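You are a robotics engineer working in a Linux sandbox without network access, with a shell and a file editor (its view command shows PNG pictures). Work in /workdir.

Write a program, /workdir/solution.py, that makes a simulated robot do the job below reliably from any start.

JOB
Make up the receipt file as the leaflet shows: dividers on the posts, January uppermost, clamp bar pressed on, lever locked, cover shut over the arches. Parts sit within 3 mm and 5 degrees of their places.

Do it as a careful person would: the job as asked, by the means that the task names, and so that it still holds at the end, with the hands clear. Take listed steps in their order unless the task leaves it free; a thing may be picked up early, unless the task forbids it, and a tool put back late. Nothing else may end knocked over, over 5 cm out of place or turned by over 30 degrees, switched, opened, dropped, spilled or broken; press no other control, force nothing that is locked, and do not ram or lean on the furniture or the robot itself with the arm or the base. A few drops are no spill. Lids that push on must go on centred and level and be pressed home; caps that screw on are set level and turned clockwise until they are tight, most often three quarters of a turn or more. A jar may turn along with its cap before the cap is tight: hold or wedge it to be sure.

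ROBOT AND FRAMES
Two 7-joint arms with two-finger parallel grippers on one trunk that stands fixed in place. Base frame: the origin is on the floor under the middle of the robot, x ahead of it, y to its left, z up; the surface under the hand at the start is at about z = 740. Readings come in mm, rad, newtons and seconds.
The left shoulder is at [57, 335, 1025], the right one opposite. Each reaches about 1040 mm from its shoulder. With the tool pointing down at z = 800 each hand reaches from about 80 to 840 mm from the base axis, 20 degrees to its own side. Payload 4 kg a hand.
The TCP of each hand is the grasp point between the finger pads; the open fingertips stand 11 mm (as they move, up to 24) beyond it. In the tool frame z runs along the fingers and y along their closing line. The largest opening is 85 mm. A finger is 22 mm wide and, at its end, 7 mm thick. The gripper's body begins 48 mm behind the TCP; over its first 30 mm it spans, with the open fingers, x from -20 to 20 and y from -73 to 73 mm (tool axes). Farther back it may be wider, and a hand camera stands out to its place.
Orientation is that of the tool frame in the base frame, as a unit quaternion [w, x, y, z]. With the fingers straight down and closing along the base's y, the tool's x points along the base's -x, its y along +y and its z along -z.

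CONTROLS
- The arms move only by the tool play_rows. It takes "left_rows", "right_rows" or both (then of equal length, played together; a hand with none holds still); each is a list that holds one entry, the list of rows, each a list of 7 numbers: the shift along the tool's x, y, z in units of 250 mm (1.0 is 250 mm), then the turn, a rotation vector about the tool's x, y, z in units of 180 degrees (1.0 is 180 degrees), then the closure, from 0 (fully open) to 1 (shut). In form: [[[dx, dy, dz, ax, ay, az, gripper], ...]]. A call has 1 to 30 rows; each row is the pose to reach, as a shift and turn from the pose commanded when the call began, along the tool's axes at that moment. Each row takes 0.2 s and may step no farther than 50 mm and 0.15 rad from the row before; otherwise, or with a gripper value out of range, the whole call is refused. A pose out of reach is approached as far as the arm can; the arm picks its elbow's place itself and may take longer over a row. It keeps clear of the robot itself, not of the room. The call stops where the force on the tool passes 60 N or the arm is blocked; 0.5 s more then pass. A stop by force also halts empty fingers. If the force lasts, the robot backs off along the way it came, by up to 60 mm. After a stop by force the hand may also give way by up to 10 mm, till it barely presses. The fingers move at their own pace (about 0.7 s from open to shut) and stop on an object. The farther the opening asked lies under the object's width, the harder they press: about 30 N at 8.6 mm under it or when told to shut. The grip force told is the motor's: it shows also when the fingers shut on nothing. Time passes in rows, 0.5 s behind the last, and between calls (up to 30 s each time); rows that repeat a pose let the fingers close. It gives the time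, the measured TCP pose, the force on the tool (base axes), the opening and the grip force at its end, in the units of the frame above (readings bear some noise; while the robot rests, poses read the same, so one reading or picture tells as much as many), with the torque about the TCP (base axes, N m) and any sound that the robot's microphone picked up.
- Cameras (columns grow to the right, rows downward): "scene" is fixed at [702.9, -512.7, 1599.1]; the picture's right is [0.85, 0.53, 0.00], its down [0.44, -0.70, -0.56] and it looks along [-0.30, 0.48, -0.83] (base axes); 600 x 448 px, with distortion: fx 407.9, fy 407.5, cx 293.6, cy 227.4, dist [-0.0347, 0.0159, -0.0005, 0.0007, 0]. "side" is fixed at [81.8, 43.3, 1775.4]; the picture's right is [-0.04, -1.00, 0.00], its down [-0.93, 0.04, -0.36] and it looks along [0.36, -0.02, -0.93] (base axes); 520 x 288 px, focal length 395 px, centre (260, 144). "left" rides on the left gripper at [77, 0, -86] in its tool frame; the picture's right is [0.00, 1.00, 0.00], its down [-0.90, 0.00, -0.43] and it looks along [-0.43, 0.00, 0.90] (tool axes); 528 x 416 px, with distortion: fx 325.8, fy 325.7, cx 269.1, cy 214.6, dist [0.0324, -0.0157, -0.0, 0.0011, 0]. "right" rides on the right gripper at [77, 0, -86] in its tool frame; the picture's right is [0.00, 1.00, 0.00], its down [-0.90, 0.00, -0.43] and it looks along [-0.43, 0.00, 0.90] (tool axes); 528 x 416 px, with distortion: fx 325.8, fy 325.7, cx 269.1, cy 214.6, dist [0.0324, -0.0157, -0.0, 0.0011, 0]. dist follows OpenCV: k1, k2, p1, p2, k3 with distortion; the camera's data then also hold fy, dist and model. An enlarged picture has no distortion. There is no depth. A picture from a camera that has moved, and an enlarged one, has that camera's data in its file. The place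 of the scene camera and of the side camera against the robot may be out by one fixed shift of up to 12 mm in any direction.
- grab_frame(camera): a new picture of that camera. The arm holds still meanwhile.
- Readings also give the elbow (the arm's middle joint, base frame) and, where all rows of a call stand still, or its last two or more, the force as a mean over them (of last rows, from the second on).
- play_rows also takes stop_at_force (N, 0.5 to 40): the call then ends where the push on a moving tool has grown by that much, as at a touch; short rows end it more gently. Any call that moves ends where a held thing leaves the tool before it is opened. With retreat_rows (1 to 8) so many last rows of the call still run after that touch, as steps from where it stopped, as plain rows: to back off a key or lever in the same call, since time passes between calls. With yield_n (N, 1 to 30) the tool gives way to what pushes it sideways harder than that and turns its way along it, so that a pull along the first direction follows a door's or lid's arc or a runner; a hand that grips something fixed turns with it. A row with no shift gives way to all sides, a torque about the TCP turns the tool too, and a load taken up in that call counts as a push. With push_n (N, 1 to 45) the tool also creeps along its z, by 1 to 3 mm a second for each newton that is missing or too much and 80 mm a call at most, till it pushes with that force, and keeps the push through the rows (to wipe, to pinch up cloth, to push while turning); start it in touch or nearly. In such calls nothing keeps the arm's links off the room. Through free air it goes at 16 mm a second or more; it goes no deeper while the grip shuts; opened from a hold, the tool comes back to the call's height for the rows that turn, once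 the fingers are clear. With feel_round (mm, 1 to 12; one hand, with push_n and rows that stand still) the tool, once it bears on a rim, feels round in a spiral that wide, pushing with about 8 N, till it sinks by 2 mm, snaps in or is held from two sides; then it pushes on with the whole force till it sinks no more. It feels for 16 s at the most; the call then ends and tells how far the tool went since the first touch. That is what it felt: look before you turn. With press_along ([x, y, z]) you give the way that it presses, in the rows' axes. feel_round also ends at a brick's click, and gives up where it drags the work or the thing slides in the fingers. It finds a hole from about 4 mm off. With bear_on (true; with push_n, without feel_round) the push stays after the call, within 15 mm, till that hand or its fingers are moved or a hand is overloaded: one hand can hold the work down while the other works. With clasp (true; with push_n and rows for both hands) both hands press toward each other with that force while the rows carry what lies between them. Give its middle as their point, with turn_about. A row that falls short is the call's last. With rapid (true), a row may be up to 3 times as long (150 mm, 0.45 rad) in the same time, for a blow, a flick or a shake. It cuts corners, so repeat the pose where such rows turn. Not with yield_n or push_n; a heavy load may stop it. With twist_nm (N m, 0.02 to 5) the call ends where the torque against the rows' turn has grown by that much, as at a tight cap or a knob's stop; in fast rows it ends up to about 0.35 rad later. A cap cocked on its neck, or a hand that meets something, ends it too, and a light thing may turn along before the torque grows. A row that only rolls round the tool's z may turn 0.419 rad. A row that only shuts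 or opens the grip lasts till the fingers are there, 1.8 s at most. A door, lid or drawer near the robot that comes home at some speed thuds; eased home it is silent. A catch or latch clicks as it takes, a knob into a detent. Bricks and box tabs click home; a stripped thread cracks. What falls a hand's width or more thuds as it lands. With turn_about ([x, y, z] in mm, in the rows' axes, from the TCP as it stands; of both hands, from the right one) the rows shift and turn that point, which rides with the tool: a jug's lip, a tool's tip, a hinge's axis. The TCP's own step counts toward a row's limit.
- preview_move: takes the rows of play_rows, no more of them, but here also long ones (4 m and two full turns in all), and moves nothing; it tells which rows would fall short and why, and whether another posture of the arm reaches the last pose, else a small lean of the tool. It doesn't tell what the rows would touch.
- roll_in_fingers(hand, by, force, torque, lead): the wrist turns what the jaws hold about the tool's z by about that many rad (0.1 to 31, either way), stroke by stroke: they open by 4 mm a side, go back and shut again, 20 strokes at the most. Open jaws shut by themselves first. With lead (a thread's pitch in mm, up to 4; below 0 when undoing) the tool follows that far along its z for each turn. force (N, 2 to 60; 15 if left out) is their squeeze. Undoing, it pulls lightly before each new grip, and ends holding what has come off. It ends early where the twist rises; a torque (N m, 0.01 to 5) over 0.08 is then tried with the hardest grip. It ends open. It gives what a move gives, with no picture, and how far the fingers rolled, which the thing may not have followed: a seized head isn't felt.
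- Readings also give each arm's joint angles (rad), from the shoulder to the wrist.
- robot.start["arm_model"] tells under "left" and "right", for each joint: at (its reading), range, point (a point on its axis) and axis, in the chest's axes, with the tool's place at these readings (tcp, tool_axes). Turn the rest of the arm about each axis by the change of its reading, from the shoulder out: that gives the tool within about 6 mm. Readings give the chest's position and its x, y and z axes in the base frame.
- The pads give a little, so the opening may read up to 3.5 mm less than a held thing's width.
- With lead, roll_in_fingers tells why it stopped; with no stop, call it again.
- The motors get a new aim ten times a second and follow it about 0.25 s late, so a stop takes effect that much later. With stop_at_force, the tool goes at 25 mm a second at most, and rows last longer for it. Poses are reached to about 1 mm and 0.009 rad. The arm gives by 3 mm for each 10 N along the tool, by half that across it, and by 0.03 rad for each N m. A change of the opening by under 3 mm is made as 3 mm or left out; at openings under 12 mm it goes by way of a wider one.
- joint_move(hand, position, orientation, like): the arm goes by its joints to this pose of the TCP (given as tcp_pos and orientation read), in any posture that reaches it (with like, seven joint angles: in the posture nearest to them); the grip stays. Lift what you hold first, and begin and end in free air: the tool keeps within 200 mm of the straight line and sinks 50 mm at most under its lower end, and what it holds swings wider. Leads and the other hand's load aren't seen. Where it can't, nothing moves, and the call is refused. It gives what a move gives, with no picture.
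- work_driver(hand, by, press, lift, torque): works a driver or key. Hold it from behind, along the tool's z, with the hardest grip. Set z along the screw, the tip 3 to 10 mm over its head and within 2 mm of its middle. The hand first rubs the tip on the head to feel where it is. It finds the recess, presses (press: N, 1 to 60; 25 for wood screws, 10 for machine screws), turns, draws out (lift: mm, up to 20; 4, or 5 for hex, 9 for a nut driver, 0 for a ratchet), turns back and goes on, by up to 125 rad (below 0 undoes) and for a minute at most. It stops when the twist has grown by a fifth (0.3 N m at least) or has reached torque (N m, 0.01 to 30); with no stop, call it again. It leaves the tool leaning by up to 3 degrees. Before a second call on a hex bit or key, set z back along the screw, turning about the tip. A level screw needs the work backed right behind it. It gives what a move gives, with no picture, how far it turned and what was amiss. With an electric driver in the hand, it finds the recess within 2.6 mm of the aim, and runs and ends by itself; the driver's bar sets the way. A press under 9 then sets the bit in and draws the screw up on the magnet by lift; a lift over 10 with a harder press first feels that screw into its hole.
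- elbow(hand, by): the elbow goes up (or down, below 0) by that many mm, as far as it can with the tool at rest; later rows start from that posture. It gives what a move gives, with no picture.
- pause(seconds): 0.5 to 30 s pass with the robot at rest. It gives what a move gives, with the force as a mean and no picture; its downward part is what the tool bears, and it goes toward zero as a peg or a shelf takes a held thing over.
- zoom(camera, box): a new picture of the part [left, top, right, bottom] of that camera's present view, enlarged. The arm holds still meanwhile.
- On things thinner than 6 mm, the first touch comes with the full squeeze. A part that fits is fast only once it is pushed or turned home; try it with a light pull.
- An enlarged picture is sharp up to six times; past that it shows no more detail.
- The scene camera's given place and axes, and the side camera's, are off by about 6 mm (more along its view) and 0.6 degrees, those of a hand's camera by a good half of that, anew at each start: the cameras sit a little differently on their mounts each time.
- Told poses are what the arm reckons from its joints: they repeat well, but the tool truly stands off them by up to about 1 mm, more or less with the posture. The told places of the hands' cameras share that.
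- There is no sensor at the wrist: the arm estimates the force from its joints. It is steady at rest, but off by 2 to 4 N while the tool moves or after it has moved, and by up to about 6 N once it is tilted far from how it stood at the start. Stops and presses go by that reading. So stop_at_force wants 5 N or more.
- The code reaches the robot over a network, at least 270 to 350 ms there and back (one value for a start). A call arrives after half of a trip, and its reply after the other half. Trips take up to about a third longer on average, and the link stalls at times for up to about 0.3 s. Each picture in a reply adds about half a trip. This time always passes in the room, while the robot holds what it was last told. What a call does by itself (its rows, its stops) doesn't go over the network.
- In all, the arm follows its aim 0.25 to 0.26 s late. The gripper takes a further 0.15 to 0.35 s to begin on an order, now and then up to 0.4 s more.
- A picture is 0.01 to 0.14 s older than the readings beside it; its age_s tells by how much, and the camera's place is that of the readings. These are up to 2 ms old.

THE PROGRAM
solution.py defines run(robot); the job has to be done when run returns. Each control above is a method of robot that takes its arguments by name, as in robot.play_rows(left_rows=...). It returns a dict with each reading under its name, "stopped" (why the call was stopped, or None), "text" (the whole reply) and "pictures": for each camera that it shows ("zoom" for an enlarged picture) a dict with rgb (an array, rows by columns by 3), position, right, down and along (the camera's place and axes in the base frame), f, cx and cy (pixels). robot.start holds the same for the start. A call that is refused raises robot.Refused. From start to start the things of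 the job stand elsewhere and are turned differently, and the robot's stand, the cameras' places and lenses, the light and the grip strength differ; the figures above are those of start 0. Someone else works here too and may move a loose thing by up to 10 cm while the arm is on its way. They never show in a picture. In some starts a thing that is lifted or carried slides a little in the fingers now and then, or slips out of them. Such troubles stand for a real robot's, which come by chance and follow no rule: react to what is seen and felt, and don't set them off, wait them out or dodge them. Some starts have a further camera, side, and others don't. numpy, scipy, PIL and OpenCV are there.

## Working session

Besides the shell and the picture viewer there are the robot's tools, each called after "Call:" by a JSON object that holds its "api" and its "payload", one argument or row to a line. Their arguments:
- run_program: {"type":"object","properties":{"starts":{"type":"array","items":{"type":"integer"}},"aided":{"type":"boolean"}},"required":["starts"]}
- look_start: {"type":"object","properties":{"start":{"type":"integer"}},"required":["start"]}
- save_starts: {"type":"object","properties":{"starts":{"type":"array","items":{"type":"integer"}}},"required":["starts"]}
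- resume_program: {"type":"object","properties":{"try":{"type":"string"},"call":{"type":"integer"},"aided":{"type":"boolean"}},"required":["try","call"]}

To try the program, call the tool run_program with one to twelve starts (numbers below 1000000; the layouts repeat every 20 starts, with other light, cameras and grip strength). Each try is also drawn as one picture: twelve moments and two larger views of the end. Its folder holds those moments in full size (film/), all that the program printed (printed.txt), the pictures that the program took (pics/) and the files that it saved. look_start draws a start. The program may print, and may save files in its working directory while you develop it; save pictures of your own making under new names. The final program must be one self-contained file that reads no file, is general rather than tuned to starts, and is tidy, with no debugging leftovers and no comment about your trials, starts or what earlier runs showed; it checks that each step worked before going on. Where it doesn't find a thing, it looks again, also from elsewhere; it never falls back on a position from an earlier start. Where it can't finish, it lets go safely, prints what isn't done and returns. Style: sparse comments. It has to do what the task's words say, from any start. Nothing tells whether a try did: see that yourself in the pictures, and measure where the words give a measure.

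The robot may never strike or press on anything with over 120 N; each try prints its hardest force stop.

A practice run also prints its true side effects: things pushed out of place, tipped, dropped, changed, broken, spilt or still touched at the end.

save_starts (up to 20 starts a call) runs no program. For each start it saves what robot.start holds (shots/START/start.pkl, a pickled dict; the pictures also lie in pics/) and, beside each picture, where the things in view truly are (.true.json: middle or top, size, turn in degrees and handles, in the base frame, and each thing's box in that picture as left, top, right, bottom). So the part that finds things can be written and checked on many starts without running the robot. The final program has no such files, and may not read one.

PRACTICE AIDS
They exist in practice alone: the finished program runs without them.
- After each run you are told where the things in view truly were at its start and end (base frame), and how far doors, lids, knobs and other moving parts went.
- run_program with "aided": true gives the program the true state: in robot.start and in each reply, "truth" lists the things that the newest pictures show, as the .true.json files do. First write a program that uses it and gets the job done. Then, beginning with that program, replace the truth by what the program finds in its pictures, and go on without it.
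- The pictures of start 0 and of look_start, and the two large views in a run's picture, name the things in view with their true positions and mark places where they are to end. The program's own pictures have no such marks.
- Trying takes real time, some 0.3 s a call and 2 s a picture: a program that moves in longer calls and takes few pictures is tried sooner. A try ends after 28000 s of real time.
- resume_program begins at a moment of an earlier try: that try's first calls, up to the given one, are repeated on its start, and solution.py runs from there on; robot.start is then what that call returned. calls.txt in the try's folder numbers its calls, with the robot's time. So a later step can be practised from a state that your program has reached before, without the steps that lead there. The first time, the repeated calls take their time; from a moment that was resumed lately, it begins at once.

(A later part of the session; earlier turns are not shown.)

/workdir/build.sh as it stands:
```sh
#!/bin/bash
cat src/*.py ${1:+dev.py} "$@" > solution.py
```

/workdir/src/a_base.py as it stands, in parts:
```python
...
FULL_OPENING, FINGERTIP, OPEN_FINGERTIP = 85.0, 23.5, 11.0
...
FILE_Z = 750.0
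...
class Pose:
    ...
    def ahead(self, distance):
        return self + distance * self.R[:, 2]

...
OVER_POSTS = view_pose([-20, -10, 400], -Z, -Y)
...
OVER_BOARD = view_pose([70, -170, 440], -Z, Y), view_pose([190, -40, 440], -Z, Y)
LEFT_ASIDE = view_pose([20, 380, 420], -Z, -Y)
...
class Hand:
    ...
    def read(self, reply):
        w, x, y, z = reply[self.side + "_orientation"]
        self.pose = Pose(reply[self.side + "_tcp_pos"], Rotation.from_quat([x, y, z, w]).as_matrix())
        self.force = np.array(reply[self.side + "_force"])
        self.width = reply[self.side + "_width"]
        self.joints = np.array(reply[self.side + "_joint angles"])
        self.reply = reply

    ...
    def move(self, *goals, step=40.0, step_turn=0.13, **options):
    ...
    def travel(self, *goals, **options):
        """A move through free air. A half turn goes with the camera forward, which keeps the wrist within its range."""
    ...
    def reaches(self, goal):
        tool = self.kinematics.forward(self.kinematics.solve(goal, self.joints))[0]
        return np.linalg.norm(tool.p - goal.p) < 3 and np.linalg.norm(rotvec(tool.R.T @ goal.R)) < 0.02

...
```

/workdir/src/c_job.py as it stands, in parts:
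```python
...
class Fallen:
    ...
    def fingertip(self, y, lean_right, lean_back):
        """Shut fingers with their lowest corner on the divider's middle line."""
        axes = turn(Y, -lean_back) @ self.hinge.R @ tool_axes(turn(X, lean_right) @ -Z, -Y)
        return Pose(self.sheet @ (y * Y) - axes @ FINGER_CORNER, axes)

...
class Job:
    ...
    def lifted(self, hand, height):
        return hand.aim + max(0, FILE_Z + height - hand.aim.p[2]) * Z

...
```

```bash
cd /workdir && sed -n 1,420p src/c_job.py
```

```text
# ---------------------------------------------------------------- the job

class Fallen:
    """The tool's poses for taking up a divider that lies or leans on the board, face up or down."""

    def __init__(self, sheet, name):
        self.sheet, self.tab, self.up = sheet, tab_place(name), np.sign(sheet.R[2, 2])
        self.face = np.diag([self.up, 1, self.up])
        self.hinge = Pose(sheet @ (SHEET_MARGIN * Y), turn(Z, (sheet @ Pose(R=self.face)).yaw()))

    def take_at(self, x, yaw):
        self.yaw = yaw
        self.edge = np.array([x, SHEET_MARGIN - SHEET_LENGTH - TAB * (abs(x - self.tab) < 27), 0])
        self.grip = Pose([x + 0.9 * yaw, *CORNER_GRIP.p[1:]], turn(Z, yaw) @ tool_axes(Y, X))
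        self.pinch = self.sheet @ self.grip @ Pose(R=turn(X, -10 * self.up))
        self.foot = self.sheet @ self.edge - 12 * Z
        self.high = self.foot[2] > FILE_Z + 40
        self.beside = self.ramp(self.foot - self.hinge.R @ self.face @ turn(Z, yaw) @ (18 * Y), 7, 50)

    def raised(self, angle):
        return self.hinge @ Pose(R=turn(X, -angle)) @ Pose(-SHEET_MARGIN * Y, self.face)

    def fingertip(self, y, lean_right, lean_back):
        """Shut fingers with their lowest corner on the divider's middle line."""
        axes = turn(Y, -lean_back) @ self.hinge.R @ tool_axes(turn(X, lean_right) @ -Z, -Y)
        return Pose(self.sheet @ (y * Y) - axes @ FINGER_CORNER, axes)

    def ramp(self, point, overlap, pitch):
        """The lower pad of fingers that are 60 mm apart lies at the point, with its tip so far beyond."""
        axes = self.hinge.R @ self.face @ turn(Z, self.yaw) @ tool_axes(turn(X, -pitch * self.up) @ Y, X)
        return Pose(point - axes @ [0, 30 * self.up, 19 - overlap], axes)


class Job:
    def __init__(self, robot):
        self.robot = robot
        self.left, self.right = Hand(robot, "left"), Hand(robot, "right")
        self.file = self.rack = self.rack_view = self.posts_view = None

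    def survey(self):
        left, right = hands = self.left, self.right
        views = [View(self.robot.start["pictures"][hand.side], hand) for hand in hands]
        for view in views:
            balance_white(view)
        for x, y in ((420, 100), (480, -100), (380, 0)):
            rough = spot_file(views)
            if rough is not None:
                right.jump(rough @ view_pose([40, -170, 420], -Z, Y), RIGHT_POSTURE)
                views.append(right.look())
                left.jump(rough @ view_pose([20, 240, 420], -Z, -Y), LEFT_POSTURE)
                views.append(left.look())
                left.travel(rough @ OVER_POSTS)
                views.append(left.look())
                right.travel(rough @ OVER_RACK)
                views.append(right.look())
                self.file = self.rack = calibrate(rough, views, hands)
                self.rack_view = views[-1]
                if self.file is not None:
                    return
            left.jump(view_pose([x, y + 220, 1220], -Z, -Y), LEFT_POSTURE)
            right.jump(view_pose([x, y - 220, 1220], -Z, Y), RIGHT_POSTURE)
            views = [hand.look() for hand in hands]
        raise Failed("the file was not found")

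    def watch_posts(self):
        """A picture from above the posts, which also keeps track of the file, for it lies loose."""
        self.posts_view = self.left.look()
        self.file = follow_file(self.posts_view, self.file) or self.file
        return self.posts_view

    def carry(self, *goals, **options):
        """Moves the right hand with a thing in it; tells whether it met something."""
        hand = self.right
        try:
            hand.travel(*goals, **options)
            stop = None
        except Failed as failure:
            stop = failure
            hand.grip(0)
        if hand.width < 0.6:
            raise Lost("it slipped out of the fingers")
        if stop and "stop_at_force" not in options:
            raise stop
        return stop is not None

    def align(self, goal, hold):
        """Brings the holes of the held thing to their goal."""
        self.carry(goal @ hold.inv(), step=15)
        self.right.settle(goal @ hold.inv(), hold @ [POST_X * X, -POST_X * X])

    def height(self, hold):
        return (self.file.inv() @ self.right.pose @ hold).p[2]

    # ------------------------------------------------------------ dividers

    def file_divider(self, name, level):
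        hand, fallen = self.right, None
        for attempt in range(8):
            try:
                if fallen and attempt % 2 == 0 and abs(fallen.R[2, 2]) > 0.95:
                    self.push_divider(Fallen(fallen, name))
                elif hold := self.gather_divider(Fallen(fallen, name)) if fallen else self.draw_divider(name):
                    return self.thread_divider(name, level, hold)
            except Lost:
                hand.opening = 12
                hand.travel(hand.aim.ahead(-40), hand.aim.ahead(-40) + 60 * Z)
            hand.opening, views = FULL_OPENING, []
            for lookout in OVER_BOARD:
                hand.travel(self.lifted(hand, 220), self.file @ lookout)
                views.append(hand.look())
            fallen, self.rack_view = find_fallen(views, self.file, name), None
            if fallen and fallen.R[2, 2] > 0.9 and np.all(np.abs((self.file.inv() @ fallen).p) < [4, 4, 28]):
                return self.square_divider(name, level)
        raise Failed("it could not be taken up")

    def draw_divider(self, name):
        """Draws a divider from the rack by its tab corner and gives its pose in the tool's frame."""
        hand = self.right
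        divider = self.rack_view and find_divider(self.rack_view, self.rack, name)
        if divider is None:
            hand.opening = FULL_OPENING
            hand.travel(self.lifted(hand, 220), self.rack @ OVER_RACK)
            self.rack_view = hand.look()
            divider = find_divider(self.rack_view, self.rack, name)
            if divider is None:
                return None
        hand.opening = 12
        lookout = (Pose(divider.p, self.rack.R) @ DIVIDER_GRIP).ahead(-45) + 40 * Z
        hand.travel(self.lifted(hand, lookout.p[2] - FILE_Z), lookout)
        divider = find_divider(hand.close_up(divider @ (-100 * Y), 1.8), self.rack, name)
        if divider is None:
            return None
        grip = divider @ DIVIDER_GRIP
        hand.travel(grip.ahead(-45))
        hand.settle(grip.ahead(-45))
        hand.move(grip, step=12, stop_at_force=6)
        if np.linalg.norm(hand.pose.p - grip.p) < 5:
            hand.grip(0)
        if not 0.6 < hand.width < 2.2:
            hand.grip(12)
            hand.travel(hand.aim.ahead(-45))
            return None
        hold = hand.pose.inv() @ divider @ SHEET_IN_RACK
        self.carry(grip + 40 * Z, step=15)
        clear = self.rack @ Pose([(self.rack.inv() @ grip.p)[0], -229, 207], DIVIDER_GRIP.R)
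        stage = self.slanted(-35, POST_TOP + 12) @ hold.inv()
        self.carry(grip + self.rack.R @ [0, -100, 60], clear, stage + 30 * Z, stage)
        return hold

    def gather_divider(self, fallen):
        """Takes up a fallen divider by its tab end, turns it face up, and gives its pose in the tool's frame."""
        hand = self.right
        # the usual corner where the leaflet leaves room for the camera, else a place farther in
        for x, yaw in ((62, 20), (30, 10), (0, 20), (0, 0), (-55, 0), (-55, -25)):
            fallen.take_at(x, yaw)
            poses = [fallen.pinch] if fallen.high else [fallen.beside, fallen.raised(20) @ fallen.grip]
            across, _, height = np.transpose([self.rack.inv() @ pose @ CAMERA_CORNER for pose in poses])
            if np.all(across < LEAFLET_FOOT + LEAFLET_SLOPE * height) and all(map(hand.reaches, poses + [self.slanted(-20, 30) @ fallen.grip])):
                break
        else:
            raise Failed("it lies where the hand cannot take it")
        if fallen.high:
            hand.opening = 30
            hand.travel(fallen.pinch.ahead(-55) + 100 * Z, fallen.pinch.ahead(-55) + 15 * Z)
            if not hand.move(fallen.pinch.ahead(-55), fallen.pinch, step=6, stop_at_force=6):
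                hand.grip(0)
        else:
            self.scoop_divider(fallen)
        if not 0.6 < hand.width < 8:
            raise Lost("the fingers missed it")
        upright = [self.rack @ Pose([130, -27, 240]) @ SHEET_IN_RACK @ fallen.grip] if fallen.up < 0 else []
        stage = self.slanted(-35, POST_TOP + 12) @ fallen.grip
        self.carry(hand.aim + 150 * Z, *upright, stage + 60 * Z, stage, step=25)
        return fallen.grip.inv()

    def scoop_divider(self, fallen):
        """A finger, tipped into a ramp, lifts the tab end, while the left hand pins the other end if it gets there."""
        left, hand = self.left, self.right
        hand.opening = 60
        hand.travel(fallen.beside + 150 * Z, fallen.beside + 45 * Z)
        hand.move(fallen.beside, step=3, stop_at_force=5)
        hand.move(hand.aim + Z)
        pins = [fallen.fingertip(0, *leans) for leans in ((12, 0), (12, 25), (0, 25))]
        pin = next((pin for pin in pins if left.reaches(pin + 170 * Z) and left.reaches(pin + -20 * Z)), None)
        if pin:
            left.opening = 0
            if not left.move(pin + 170 * Z) and not left.move(pin + 25 * Z, step=5, stop_at_force=6):
                left.move(pin + -30 * Z, step=3, stop_at_force=5)
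                left.press(6, bear_on=True)
                fallen.hinge.p[2] = (left.pose @ FINGER_CORNER)[2]
        foot = fallen.foot + (hand.aim.p[2] - fallen.beside.p[2]) * Z
        hand.move(fallen.ramp(foot, 7, 50), step=2, stop_at_force=6)
        tilt = max(20, np.degrees((foot - fallen.hinge.p)[2] / SHEET_LENGTH) + 14)
        hand.travel(fallen.ramp(foot + 12 * Z, 8, 48), fallen.ramp(fallen.raised(tilt - 7) @ fallen.edge, 18, tilt + 8),
                    fallen.raised(tilt) @ fallen.grip, step=5, step_turn=0.05)
        hand.grip(0)
        if pin:
            left.lift_off()
            left.travel(self.lifted(left, 200))
            left.opening = FULL_OPENING
            left.travel(self.file @ OVER_POSTS)

    def push_divider(self, fallen):
        """Pushes a flat divider by its punched end until the other juts out over the board, so that a finger gets under it."""
        hand, behind = self.right, fallen.fingertip(SHEET_MARGIN + 7, 20, 0)
        way = (self.rack.inv() @ fallen.sheet @ ((SHEET_MARGIN - SHEET_LENGTH) * Y))[1] - BOARD[2] + 25
        if way < 10 or not hand.reaches(behind):
            return
        hand.opening = 0
        hand.travel(behind + 170 * Z)
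        if not hand.move(behind + 20 * Z, step=5, stop_at_force=6):
            hand.move(behind + -6 * Z, step=2, stop_at_force=5)
            hand.move(hand.aim + self.rack.R @ (-min(way, 90) * Y), step=4, stop_at_force=10)
        hand.travel(self.lifted(hand, 220))

    def slanted(self, y, z, yaw=0):
        """A divider's pose with its tab end raised, so that the hand clears the table."""
        return self.file @ Pose([0, y, z], turn(Z, yaw) @ turn(X, -15))

    def lifted(self, hand, height):
        return hand.aim + max(0, FILE_Z + height - hand.aim.p[2]) * Z

    def see_sheet(self, view, name, expected):
        rough = spot_sheet(view, expected, name) if view else expected
        return rough and fit_sheet(self.left.zoom(self.posts_view, rough @ (-20 * Y), 3), rough, name)

    def thread_divider(self, name, level, hold):
        hand = self.right
        for attempt in range(4):
            if attempt:
                self.carry(self.slanted(0, POST_TOP + 12) @ hold.inv(), self.slanted(-35 - 6 * attempt, POST_TOP + 12) @ hold.inv(), step=10)
            view = self.watch_posts()
            sheet = self.see_sheet(view, name, hand.pose @ hold)
            for _ in range(3):
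                if sheet is None:
                    break
                hold = hand.pose.inv() @ sheet
                self.align(self.slanted(-0.4, POST_TOP + 5), hold)
                sheet = self.see_sheet(None, name, hand.pose @ hold)
                if sheet and np.abs((self.file.inv() @ sheet @ (POST_X * X))[:2] - [POST_X, -0.4]).max() < 1.1:
                    break
            if sheet is None:
                continue
            hold = hand.pose.inv() @ sheet
            # the slight turn makes up for the drag of the finger that lays it down
            bottom = self.slanted(0, 8.5 + level, 1.3) @ hold.inv()
            if self.carry(self.slanted(-0.4, POST_TOP - 6) @ hold.inv(), self.slanted(0, 25) @ hold.inv(), bottom, step=5, stop_at_force=5) and 20 < self.height(hold) < POST_TOP - 12:
                self.carry(bottom, step=5, stop_at_force=7)
            if self.height(hold) < 24:
                break
        else:
            raise Failed("its holes did not find the posts")
        self.lay_down(level)
        self.square_divider(name, level)

    def square_divider(self, name, level):
        """The holes have play: where the divider lies askew, the side of the fingers pushes it straight."""
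        hand = self.right
        for _ in range(3):
            self.watch_posts()
            sheet = self.see_sheet(None, name, self.file + (PLATE + SHEET_THICKNESS * (level + 1)) * Z)
            if sheet is None or np.linalg.norm((self.file.inv() @ sheet).p[:2]) > 4:
                raise Failed("it is not seen lying on the posts")
            off, y, _ = self.file.inv() @ sheet @ [0, SHEET_MARGIN - SHEET_LENGTH / 2, 0]
            if abs(off) < 1.7:
                return

            side = np.sign(off)
            # on the near side the arm reaches down only with the tool leaning
            axes = turn(Y, 22 if side < 0 else -3) @ tool_axes(-Z, X)

            def finger(gap, z):
                return self.file @ Pose([side * (SHEET_HALF + gap), y - 20, z] - axes @ [-11 * side, 0, FINGERTIP], axes)

            low = max(SHEET_THICKNESS * level - 0.5, 1)
            hand.opening = 0
            hand.travel(self.lifted(hand, 80), finger(9, 60), finger(9, low + 6))
            hand.settle(finger(9, low + 6))
            hand.move(finger(9, low), step=3, stop_at_force=5)
            hand.move(finger(0, low), step=2, stop_at_force=5)
            hand.travel(finger(6, low + 1), finger(6, 60), finger(6, 60) + self.file.R @ [0, -130, 30], step=20)

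    def lay_down(self, level):
        """The fingers open and the lower one, tipped into a ramp, lets the divider's tab end down onto the pile."""
        hand, pile = self.right, SHEET_THICKNESS * level
        inward = turn(Z, 20) @ Y

        def ramp(overlap, height, pitch=45):
            axes = tool_axes(turn(np.cross(Z, inward), pitch) @ inward, turn(Z, 20) @ X)
            tip = [SHEET_HALF + 6.5, SHEET_MARGIN - SHEET_LENGTH, height] + overlap * inward
            return self.file @ Pose(tip - axes @ [0, hand.opening / 2, FINGERTIP - 1], axes)

        hand.grip(14)
        hand.travel(self.slanted(0, 8.5 + level) @ CORNER_GRIP, ramp(18, pile + 25, 32), step=8, step_turn=0.06)
        hand.opening = 32
        low = max(pile + 2.5, 6.5)
        hand.travel(ramp(12, pile + 7.5), ramp(6.5, pile + 6.5), ramp(0.5, low), ramp(-14, low), step=3, step_turn=0.05)
        hand.travel(hand.aim.ahead(-40))

    # ------------------------------------------------------------ clamp bar

    def mount_bar(self):
        for _ in range(4):
            try:
                bar = self.stage_bar(self.find_bar())
                if bar is not None and self.press_bar(bar):
                    return
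            except Lost:
                pass
            self.right.grip(42)
            self.right.travel(self.right.aim.ahead(-40))
        raise Failed("it could not be brought onto the posts")

    def find_bar(self):
        hand = self.right
        self.left.travel(self.file @ LEFT_ASIDE)
        hand.opening = FULL_OPENING
        hand.travel(self.lifted(hand, 200))
        for eye in ([140, -70, 400], [110, 130, 400], [40, -200, 400], [220, -180, 400], [20, 20, 400]):
            hand.travel(self.file @ view_pose(eye, -Z, Y))
            for place in spot_bar(hand.look(), self.file):
                across = place.R[:, 1] * -np.sign(place.R[:, 1] @ [1, 0.5, 0])
                views = []
                for offset in (270 * Z + 140 * across, 290 * Z - 30 * across):
                    hand.travel(view_pose(place.p + offset, -offset, Y))
                    views.append(hand.close_up(place.p, 2.4))
                bar = fit_bar(views, place)
                if bar is not None:
                    return bar
        raise Failed("it was not found")

    def stage_bar(self, bar):
        """Lays the bar flat on the dividers, however it lay, and gives its pose there."""
        hand = self.right
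        level = turn(Z, bar.yaw() % 180)
        normal = level.T @ bar.R[:, 2]
        roll = np.degrees(np.arctan2(-normal[1], normal[2]))
        on_its_side = abs(roll) > 70
        if on_its_side:
            roll = np.copysign(96, roll)
        bar = Pose(bar @ (9.5 * Z) + 1.5 * Z, level @ turn(X, roll)).ahead(-9.5)
        lean = np.clip(roll, -18, 18)
        askew = roll - lean
        tip = bar @ ((5.5 + 11 * abs(np.sin(np.radians(askew)))) * Z)
        grip = Pose(tip, level @ turn(X, lean) @ tool_axes(-Z, -Y)).ahead(-FINGERTIP)
        hand.opening = 42
        hand.travel(Pose([*grip.p[:2], FILE_Z + 170], grip.R), grip.ahead(-45))
        if not self.take_bar(grip, 8 * on_its_side):
            return None
        hold = hand.pose.inv() @ bar
        rest = askew - np.clip(askew, -40, 40)
        place = self.file @ Pose([0, -100, 8.5], turn(Z, 180 * (askew > 10)))
        down = place @ Pose(BAR_PLATE[1] * abs(np.sin(np.radians(rest))) * Z, turn(X, rest)) @ hold.inv()
        self.carry(hand.aim + 25 * Z, step=12)
        self.carry(self.lifted(hand, 170), Pose([*down.p[:2], FILE_Z + 170], down.R), down + 8 * Z)
        self.carry(down + -5 * Z, step=2, stop_at_force=5)
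        hand.grip(42)
        hand.travel(hand.aim.ahead(-30), self.lifted(hand, 120), (self.file @ Pose([0, -100, 8.5]) @ BAR_GRIP).ahead(-110))
        self.left.travel(self.file @ OVER_POSTS)
        view = self.watch_posts()
        return fit_plate(self.left.zoom(view, place.p, 4), Pose(place.p, self.file.R))

    def take_bar(self, grip, deeper=0):
        """Closes on the ends of the block, at most so much deeper than planned where the fingertips find room."""
        hand = self.right
        hand.travel(grip.ahead(-25))
        hand.settle(grip.ahead(-25))
        if hand.move(grip.ahead(deeper), step=5, stop_at_force=6):
            if (grip.inv() @ hand.pose).p[2] < -6:
                return False
            hand.move(hand.aim.ahead(-1.5))
        hand.grip(0)
        return abs(hand.width - 2 * BAR_BLOCK[0]) < 3.5

    def press_bar(self, bar):
        hand = self.right
        bar = Pose([*bar.p[:2], FILE_Z + 8.5], bar.R)
        if not self.take_bar(bar @ BAR_GRIP):
            return False
        hold = hand.pose.inv() @ bar

        def at(y, z):
            return self.file @ Pose([0, y, z])

        for attempt in range(4):
            shown = self.file @ Pose([-3, -22 - 5 * attempt, POST_TOP + 5])
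            self.carry(hand.aim + (POST_TOP + 8 - self.height(hold)) * Z, shown @ hold.inv(), step=20)
            bar = fit_plate(self.left.zoom(self.watch_posts(), shown.p, 4), hand.pose @ hold)
            if bar is None:
                continue
            hold = hand.pose.inv() @ bar
            self.align(at(0, POST_TOP + 3), hold)
            self.carry(at(0, 9) @ hold.inv(), step=3, stop_at_force=10)
            if self.height(hold) < POST_TOP - 10:
                break
        else:
            raise Failed("its holes did not find the posts")
        for force in (28, 38):
            hand.press(force)
            if "heard" in hand.reply["text"]:
                break
        hand.grip(40)
        hand.lift_off()
        hand.travel(hand.aim.ahead(-60))
        bar = fit_plate(self.left.zoom(self.posts_view, self.file.p, 4), at(0, 8))
        if bar is None or np.linalg.norm((self.file.inv() @ bar).p[:2]) > 3:
            raise Failed("it is not seen lying on the posts")
        return True

    # ------------------------------------------------------------ lever and cover

    def hold_file_down(self):
        hand = self.right
        if hand.opening == 0:
            return
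        hand.opening = 0
        touch = self.file @ Pose([0, -100, 8], tool_axes(turn(X, 20) @ -Z, -Y)).ahead(-FINGERTIP)
        hand.travel(Pose([*touch.p[:2], max(hand.aim.p[2], touch.p[2] + 40)], touch.R), touch + 9 * Z)
```

```bash
cd /workdir && sed -n 420,560p src/c_job.py; cat dv.py; cat drop.py; cat dev.py | head -50; cat st.py
```

```text
        hand.travel(Pose([*touch.p[:2], max(hand.aim.p[2], touch.p[2] + 40)], touch.R), touch + 9 * Z)
        hand.move(touch + -6 * Z, step=3, stop_at_force=6)
        hand.press(20, bear_on=True)

    def lock_lever(self):
        hand = self.left
        axes, corner, pivot = turn(Y, -10) @ tool_axes(-Z, X), np.array([-11, 0, FINGERTIP]), np.array([19, 8, 16])

        def finger(angle):
            return self.file @ Pose(pivot + turn(Y, angle) @ [-94, 0, 2] - axes @ corner, axes)

        for _ in range(3):
            self.watch_posts()
            self.hold_file_down()
            hand.grip(0)
            hand.travel(finger(78) + 100 * Z, finger(78) + 30 * Z, finger(76))
            jammed = hand.play([finger(angle) for angle in np.linspace(76, 6, 29)] + [finger(6)], stop_at_force=25)
            # past its dead point the lever snaps down by itself, and the finger then finds it lying flat
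            felt = not jammed and hand.move(finger(-7), step=2, stop_at_force=8)
            x, _, z = self.file.inv() @ hand.pose @ corner - pivot
            angle = np.degrees(np.arctan2(z - 2, -x))
            hand.travel(hand.aim + 30 * Z, self.lifted(hand, 200))
            hand.opening = FULL_OPENING
            hand.travel(self.file @ OVER_POSTS)
            if felt and -3 < angle < 4:
                return
        raise Failed("it did not snap down")

    def shut_cover(self):
        for _ in range(3):
            self.raise_front_board()
            if self.fold_cover():
                break
            self.left.travel(self.file @ OVER_POSTS)
        else:
            raise Failed("the front board did not stay up")
        for depth in (3, 6, 9):
            self.press_cover(depth)
            self.left.travel(self.file @ OVER_POSTS)
            if cover_is_shut(self.left.look(), self.file):
                return
            self.left.travel(self.file @ LEFT_ASIDE)
        raise Failed("it did not catch on the arches")

    def raise_front_board(self):
        """One fingertip presses on the board's free edge and takes it up by friction."""
        hand, tip = self.left, np.array([0, -FULL_OPENING / 2, OPEN_FINGERTIP])
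        self.watch_posts()
        self.hold_file_down()

        def finger(y, z, tilt=4):
            axes = turn(X, -tilt) @ tool_axes(-Z, X)
            return self.file @ Pose([0, y, z] - axes @ tip, axes)

        beside = FILE_ENDS[1] + 5
        hand.travel(finger(beside, 200), finger(beside, 5))
        hand.move(finger(beside, -7), step=2, stop_at_force=5)
        z = (self.file.inv() @ hand.pose @ tip)[2]
        hand.move(finger(beside - 14, z), step=2, stop_at_force=8)
        radius = (self.file.inv() @ hand.pose @ tip)[1] - HINGES[1] - 5
        hand.move(finger(HINGES[1] + radius, z))
        hand.play([finger(HINGES[1] + radius * np.cos(np.radians(angle)), z + radius * np.sin(np.radians(angle)),
                          np.interp(angle, [0, 40], [4, 10])) for angle in np.r_[2:20:2, 20:99.1:79 / 30, 99]])
        hand.travel(hand.aim + 15 * Z, hand.aim + self.file.R @ [0, 40, 30], self.file @ Pose([0, 330, 340], self.file.R.T @ hand.aim.R))

    def fold_cover(self):
        """Pinches the upright board and steers the spine upright first, so that the board comes down over the arches."""
        hand = self.right

        def jaws(spine, board, tilt, side=0):
            axes = turn(X, tilt) @ tool_axes(-Z, X)
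            return self.file @ Pose(free_edge(spine, board) - axes @ [0, side, FINGERTIP - 15], axes)

        hand.lift_off()
        hand.opening = 44
        hand.travel(Pose(self.file @ [0, -100, 330], hand.aim.R), jaws(0, 99, 9).ahead(-30))
        hand.move(jaws(0, 99, 9), step=10, stop_at_force=6)
        hand.grip(0)
        if not 1 < hand.width < 5:
            hand.grip(44)
            hand.travel(hand.aim.ahead(-40), Pose(self.file @ [0, -100, 330], hand.aim.R))
            return False
        if hand.play([jaws(90 * min(1, 1.2 * k), 99 + 66 * k, 9 + 66 * k) for k in np.r_[np.linspace(0, 1, 29)[1:], 1]]):
            raise Failed("it stuck on its way")
        hand.opening = 16
        hand.move(jaws(90, 165, 75, 7), step=4)
        hand.play([jaws(90, board, 75, 7) for board in np.r_[np.linspace(165, 186, 15)[1:], 186]], stop_at_force=6)
        hand.travel(hand.aim + self.file.R @ (-25 * Y), step=5)
        return True

    def press_cover(self, depth):
        hand = self.right
        spot = free_edge(90, 191) + turn(X, 191) @ [0, -30, -1]
        touch = self.file @ Pose(spot, turn(X, 11) @ tool_axes(-Z, X)).ahead(-FINGERTIP)
        hand.opening = 0
        hand.travel(self.lifted(hand, 130), touch.ahead(-70), touch.ahead(-40))
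        hand.move(touch.ahead(depth), step=3, stop_at_force=15)
        hand.travel(touch.ahead(-100), touch.ahead(-100) + self.file.R @ [0, -120, 120])

    def let_go(self):
        """Sets down whatever is held and lifts both hands clear."""
        for hand in (self.right, self.left):
            try:
                if hand.opening == 0 and hand.width > 0.6:
                    hand.move(hand.aim + min(0, FILE_Z + 15 - hand.aim.p[2]) * Z, step=5, stop_at_force=6)
                    hand.grip(hand.width + 14)
                    hand.move(hand.aim.ahead(-50), step=12, stop_at_force=10)
                hand.move(self.lifted(hand, 250), step=12, stop_at_force=10)
            except self.robot.Refused:
                continue


def free_edge(spine, board):
    """The middle of the front board's free edge in the file's frame, with spine and board raised by these angles."""
    first, second = HINGES
    return [0, first, -1] + turn(X, spine) @ ((second - first) * Y) + turn(X, board) @ ((FILE_ENDS[1] - second) * Y)


def run(robot):
    job = Job(robot)
    steps = [("find the file", job.survey)]
    steps += [(f"put the {name} divider on the posts", partial(job.file_divider, name, level)) for level, name in enumerate(DIVIDERS)]
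    steps += [("press the clamp bar on", job.mount_bar), ("lock the lever", job.lock_lever), ("shut the cover", job.shut_cover)]
    for number, (task, step) in enumerate(steps):
        try:
            step()
        except (Failed, robot.Refused) as trouble:
            job.let_go()
            print(f"Could not {task}: {trouble}. Not done:", "; ".join(task for task, _ in steps[number:]))
            return
    print("The file is made up and shut.")

import sys, re
LOG = open('log.txt', 'w', buffering=1)
J = [None]; NP = [0]
def log(*a): print(*a, file=LOG)
def caller():
    f = sys._getframe(2)
    while f and not isinstance(f.f_locals.get('self'), Job) or (f and f.f_code.co_name in ('carry', 'align', 'w')): f = f.f_back
    return f'{f.f_code.co_name}:{f.f_lineno}' if f else '?'
def rel(P):
    F = J[0].file if J[0] and J[0].file else Pose()
    Q = F.inv() @ P
    return f"{Q.p.round(1).tolist()} rv{np.degrees(rotvec(Q.R)).round(1).tolist()}"
def extra(h): return ' '.join(l[:160] for l in h.reply['text'].split('\n') if re.search('heard|reach|short|left the|slid|slip', l) and not l.startswith('stopped'))
_play = Hand.play
def play(h, poses, **o):
    r = _play(h, poses, **o)
    F = J[0].file if J[0] and J[0].file else Pose()
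    log(h.reply['clock'], h.side[0], caller(), (F.inv() @ poses[-1].p).round(1).tolist(), 'd', (h.pose.p - poses[-1].p).round(1).tolist(), 'F', h.force.round(1).tolist(), 'w', h.width,
        'STOP' if r else '', (h.reply['stopped'] or '')[:110], extra(h))
    return r
Hand.play = play
_View = View.__init__
def vinit(v, picture, hand):
    _View(v, picture, hand); NP[0] += 1; v.n = NP[0]
    os.makedirs('v', exist_ok=True)
    d = {k: x for k, x in v.__dict__.items() if k != 'rgb'}; d['hand'] = (hand.side, hand.mount_error, hand.white); d['told'] = (v.told.p, v.told.R)
    F = J[0].file if J[0] and J[0].file else Pose(); d['file'] = (F.p, F.R)
    Image.fromarray(v.rgb.astype(np.uint8)).save(f'v/{v.n}.png', compress_level=1); pickle.dump(d, open(f'v/{v.n}.pk', 'wb'))
View.__init__ = vinit
def watch(name):
    f = globals()[name]
    def w(*a, **k):
        r = f(*a, **k)
        vs = [x.n for x in (a[0] if isinstance(a[0], list) else a[:1]) if isinstance(x, View)]
        given = [rel(x) for x in a[1:] if isinstance(x, Pose)] if name in ('fit_sheet', 'spot_sheet', 'fit_plate', 'fit_bar') else []
        out = [f'{rel(x)[:22]} {x.score:.2f}' for x in r] if isinstance(r, list) else (fmt(r) if name in ('calibrate', 'spot_file') else rel(r)) if isinstance(r, Pose) else r
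        log('  ', name, 'v', vs, *[x for x in a if isinstance(x, str)], *given, '->', out, getattr(w, 'score', ''), getattr(w, 'm', ''))
        return r
    globals()[name] = w
for _n in ('spot_file', 'calibrate', 'follow_file', 'spot_sheet', 'fit_sheet', 'find_divider', 'fit_plate', 'spot_bar', 'fit_bar', 'cover_is_shut', 'find_fallen'): watch(_n)
def facts(job, tag):
    if 'truth' not in job.robot.start: return
    T = {}
    for c in ('scene', 'left'):
        T.update({t['name']: t for t in job.robot.grab_frame(camera=c).get('truth', [])})
    log('TRUTH', tag, '; '.join(f"{n.replace('receipt file', 'rf').replace(' divider', '')} " + (str(t['now']) if 'now' in t else f"{t['centre']} {t.get('yaw')} {t.get('tilt')}") for n, t in T.items() if 'leaflet' not in n and 'table' not in n))
_init = Job.__init__
def jinit(job, robot): _init(job, robot); J[0] = job
Job.__init__ = jinit
def after(name):
    f = getattr(Job, name)
    def w(job, *a):
        try: return f(job, *a)
        except Exception as e: log('EXC', name, repr(e)); raise
        finally:
            log('DONE', name, *a[:1])
            pickle.dump({k: (getattr(job, k).p, getattr(job, k).R) for k in ('file', 'rack') if getattr(job, k)} | {h.side: (h.mount_error, h.white) for h in (job.left, job.right)}, open('state.pk', 'wb'))
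            facts(job, name)
    setattr(Job, name, w)
for _n in ('survey', 'file_divider', 'mount_bar', 'lock_lever', 'shut_cover'): after(_n)
def resume(robot, run, layout):
    st = pickle.load(open(f'/workdir/shots/{layout % 20}/start.pkl', 'rb'))
    for k in st:
        if k not in robot.start: robot.start[k] = st[k]
    r = robot.pause(seconds=0.5)
    job = Job(robot); s = pickle.load(open(f'/workdir/runs/{run}/state.pk', 'rb'))
    job.file, job.rack = Pose(*s['file']), Pose(*s['rack'])
    for h in (job.left, job.right):
        h.read(r); h.aim = h.pose; h.opening = 0 if r[h.side + '_grip_force'] > 5 else min(85, h.width); h.mount_error, h.white = s[h.side]
    return job

RNG = np.random.default_rng(); PLAN = {}; WHAT = open('/workdir/tmp/what').read().split()
_carry = Job.carry
def dcarry(job, *goals, **o):
    f = sys._getframe(1); hand = job.right
    if f.f_code.co_name == 'align': f = f.f_back; where = 'align'
    else: where = f.f_code.co_name + str(len(goals))
    name = f.f_locals.get('name', 'bar')
    if name not in PLAN:
        PLAN[name] = None if name not in WHAT else RNG.choice(['stage_bar3', 'press_bar2', 'align'], p=[.5, .35, .15]) if name == 'bar' else RNG.choice(['draw_divider4', 'align'], p=[.85, .15])
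    if PLAN[name] != where: return _carry(job, *goals, **o)
    PLAN[name] = None
    got = []; keep = Hand.play; Hand.play = lambda h, poses, **o: got.extend(poses)
    hand.move(*goals, **{k: v for k, v in o.items() if k == 'step'}); Hand.play = keep
    row = min(int(RNG.integers(min(5, len(got) - 2), len(got))), 29); got += [got[-1]] * 4
    c = 1 - (hand.width + 8) / 85
    rows = [[*map(float, s.p / 250), *map(float, rotvec(s.R) / np.pi), 1.0 if i < row - 2 else c] for i, s in enumerate([hand.aim.inv() @ p for p in got[:row + 1]])]
    hand.read(job.robot.play_rows(right_rows=[rows])); hand.aim = hand.pose
    log('DROP', name, where, row, len(got) - 4, rel(hand.pose)); hand.grip(0)
    Image.fromarray(job.robot.grab_frame(camera='scene')['pictures']['scene']['rgb']).save(f'drop_{name}.png')
    if hand.width < 0.6: raise Lost('dropped')
    return _carry(job, *goals[-1:], **o)
Job.carry = dcarry
def run(robot):
    job = Job(robot)
    try:
        job.survey()
        for level, name in enumerate(DIVIDERS): job.file_divider(name, level)
        if 'bar' in WHAT: job.mount_bar()
    except (Failed, robot.Refused) as e: print('FAILED', e)


import pickle, os, time
from PIL import Image
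def fmt(P): return f"{P.p.round(2)} rv {np.degrees(rotvec(P.R)).round(2)}"
def info(h, tag=''):
    print(tag, h.side[0], 't', h.reply.get('clock'), 'aim', h.aim.p.round(1), 'd', (h.pose.p - h.aim.p).round(1), np.degrees(rotvec(h.pose.R @ h.aim.R.T)).round(2), 'F', h.force, 'M', h.reply[h.side + '_moment'], 'w', h.width, (h.reply['stopped'] or '')[:60], *[l for l in h.reply['text'].split('\n') if 'sound' in l or 'heard' in l])
def keep(name, view):
    Image.fromarray(view.rgb.astype(np.uint8)).save(name + '.png')
    d = dict(view.__dict__); d['rgb'] = view.rgb.astype(np.uint8); d['hand'] = (view.hand.side, view.hand.mount_error, view.hand.white); d['told'] = (view.told.p, view.told.R)
    pickle.dump(d, open(name + '.pkl', 'wb')); return view
def truth(robot, *names, cam='side'):
    r = robot.grab_frame(camera=cam)
    for t in r.get('truth', []):
        if any(n in t['name'] for n in names): print('   truth', {k: v for k, v in t.items() if k in ('name', 'centre', 'yaw', 'tilt', 'now', 'foot_top_z')})
def resumed(robot, layout, ref):
    """hands for a resumed run; ref = a kept view name for each side's mount error"""
    st = pickle.load(open(f'/workdir/shots/{layout}/start.pkl', 'rb'))
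    for k in st:
        if k not in robot.start: robot.start[k] = st[k]
    r = robot.pause(seconds=0.5)
    out = []
    for side, name in zip(('left', 'right'), ref):
        h = Hand(robot, side); h.read(r); h.aim = h.pose; h.opening = min(85, h.width)
        d = pickle.load(open(name + '.pkl', 'rb'))['hand']; h.mount_error = d[1]
        if len(d) > 2: h.white = d[2]
        out.append(h)
    return out
def tru(robot, name, cams=('side', 'scene', 'left', 'right')):
    for c in cams:
        try: r = robot.grab_frame(camera=c)
        except robot.Refused: continue
        for t in r.get('truth', []):
            if t['name'] == name: return t
import re,glob,sys,numpy as np
for f in sorted(glob.glob(f'runs/{sys.argv[1]}*/log.txt')):
    L=open(f).read().split('\n'); out=[]; fd={}; moved=[]
    for i,l in enumerate(L):
        m=re.match(r'\s+(spot_sheet|fit_sheet) v \[\d+\] (\w+) (\[.*?\]) rv(\[.*?\]) ->',l)
        if m and not (m[1]=='fit_sheet' and 'spot_sheet' in L[i-1]):
            m2=re.search(r'-> (\[.*?\]) rv(\[.*?\])',L[i+(m[1]=='spot_sheet')])
            if not m2: out.append(m[1][:4]+'None'); continue
            d=np.array(eval(m2[1]))-eval(m[3]); a=eval(m2[2])[2]-eval(m[4])[2]
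            if np.abs(d).max()>4.5 or abs(a)>1.5: out.append(f"{m[1][:4]}:{m[2][:2]}{d.round().astype(int).tolist()}{a:+.0f}".replace(' ',''))
        m=re.match(r'\s+find_divider v \[\d+\] (\w+) -> (\[.*?\]|None)',l)
        if m:
            if m[2]=='None': out.append('fdNone'); continue
            if m[1] in fd and np.abs(np.array(eval(m[2]))-fd[m[1]]).max()>5: out.append(f'moved:{m[1]}{(np.array(eval(m[2]))-fd[m[1]]).round()}')
            fd[m[1]]=np.array(eval(m[2]))
        if 'left the tool' in l or 'EXC' in l or 'passed its limit' in l: out.append(l[:90])
    T='\n'.join(L)
    n=lambda p: len(re.findall(p,T))
    print(f[5:-8],'nudge',n(r'r square_divider')//5,'fitbar',n('fit_bar'),'plate',n('fit_plate'),'ffNone',n(r'follow_file.*None'),'lever',n('lock_lever:')//8,'raise',n('raise_front_board:')//6,'shutchk',n('cover_is_shut'),*out)
```

```bash
cd /workdir && cp -r src tmp/src_048 && python - <<'E'
import re
p='src/c_job.py'; s=open(p).read()
def rep(a,b):
    global s
    assert s.count(a)==1,(s.count(a),a)
    s=s.replace(a,b)
rep("""                hand.opening = 12
                hand.travel(hand.aim.ahead(-40), hand.aim.ahead(-40) + 60 * Z)
            hand.opening, views = FULL_OPENING, []
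            for lookout in OVER_BOARD:
                hand.travel(self.lifted(hand, 220), self.file @ lookout)
""","""                hand.opening = 12
                hand.move(hand.aim.ahead(-40), hand.aim.ahead(-40) + 60 * Z)
            hand.move(self.lifted(hand, 220))
            hand.opening, views = FULL_OPENING, []
            for lookout in OVER_BOARD:
                hand.travel(self.file @ lookout)
""")
rep("""        pins = [fallen.fingertip(0, *leans) for leans in ((12, 0), (12, 25), (0, 25))]
""","""        # an end that is propped up on the posts is left alone
        pins = [fallen.fingertip(0, *leans) for leans in ((12, 0), (12, 25), (0, 25)) if fallen.hinge.p[2] < FILE_Z + 35]
""")
rep("""        if way < 10 or not hand.reaches(behind):
            return
        hand.opening = 0
""","""        if way < 10 or not hand.reaches(behind):
            return
        self.left.travel(self.file @ LEFT_ASIDE)
        hand.opening = 0
""")
rep("""        hand.travel(self.lifted(hand, 220))

    def slanted""","""        hand.travel(self.lifted(hand, 220), self.file @ OVER_BOARD[0])
        self.left.travel(self.file @ OVER_POSTS)

    def slanted""")
rep("""            self.right.travel(self.right.aim.ahead(-40))
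""","""            self.right.move(self.right.aim.ahead(-40))
""")
open(p,'w').write(s)
E
python st.py 033; cat dl.sh lg.sh; cat tmp/what
```

```text
033_start60 nudge 0 fitbar 1 plate 3 ffNone 0 lever 0 raise 1 shutchk 1
033_start66 nudge 0 fitbar 1 plate 3 ffNone 0 lever 0 raise 1 shutchk 1
033_start68 nudge 0 fitbar 1 plate 3 ffNone 0 lever 0 raise 1 shutchk 1 spot:bl[-13,-5,-1]+5 fit_:bl[6,4,-1]-2 spot:pi[-6,1,-3]+2
033_start71 nudge 0 fitbar 1 plate 3 ffNone 0 lever 0 raise 1 shutchk 1
033_start72 nudge 0 fitbar 1 plate 3 ffNone 0 lever 0 raise 1 shutchk 1
033_start73 nudge 0 fitbar 1 plate 3 ffNone 0 lever 0 raise 1 shutchk 1
033_start74 nudge 0 fitbar 1 plate 3 ffNone 0 lever 0 raise 1 shutchk 1 111.9 r draw_divider:765 [173.2, 131.0, 192.0] d [0.1, -0.3, -0.1] F [-2.4, -2.6, 2.4] w 0 spot:gr[-26,-13,1]+9
033_start76 nudge 0 fitbar 1 plate 3 ffNone 0 lever 0 raise 1 shutchk 1 194.3 r draw_divider:765 [127.9, 191.5, 192.0] d [-0.2, -0.0, 0.2] F [-2.0, 0.4, -1.1] w 0
#!/bin/bash
grep -E "${2:-DROP|find_fallen|EXC|out of reach|push_div.*STOP}" runs/$1/log.txt | sed 's/stopped in row \([0-9]*\) ([a-z]* hand): the force on the tool changed.*/touch r\1/; s/, /,/g; s/  ((0.*//; s/[a-z]* hand out of reach,approached as far as the arm can//' | cut -c1-${3:-170}
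#!/bin/bash
# lg.sh run 'start pattern' nlines width
awk "/$2/{p=1} p" runs/$1/log.txt | grep -v TRUTH | sed 's/stopped in row \([0-9]*\) ([a-z]* hand): the force on the tool changed.*/touch r\1/; s/, /,/g; s/\.0\b//g; s/rv\[0,0,/rv[/g' | cut -c1-${4:-170} | head -${3:-40}
purple blue green pink orange yellow bar
```

```bash
cd /workdir && echo "green bar" > tmp/what && sed -e "s/p=\[.5, .35, .15\]/p=[.0, .6, .4]/" -e "s/p=\[.85, .15\]/p=[1, 0]/" drop.py > drop2.py && cat >> drop2.py <<'E'
_gather = Job.gather_divider; SKIP = [1]
def g(job, fallen):
    if SKIP[0]: SKIP[0] = 0; return None
    return _gather(job, fallen)
Job.gather_divider = g
E
./build.sh dv.py drop2.py && python -c "import solution" && rm -f log.txt
```

```text
(no output)
```

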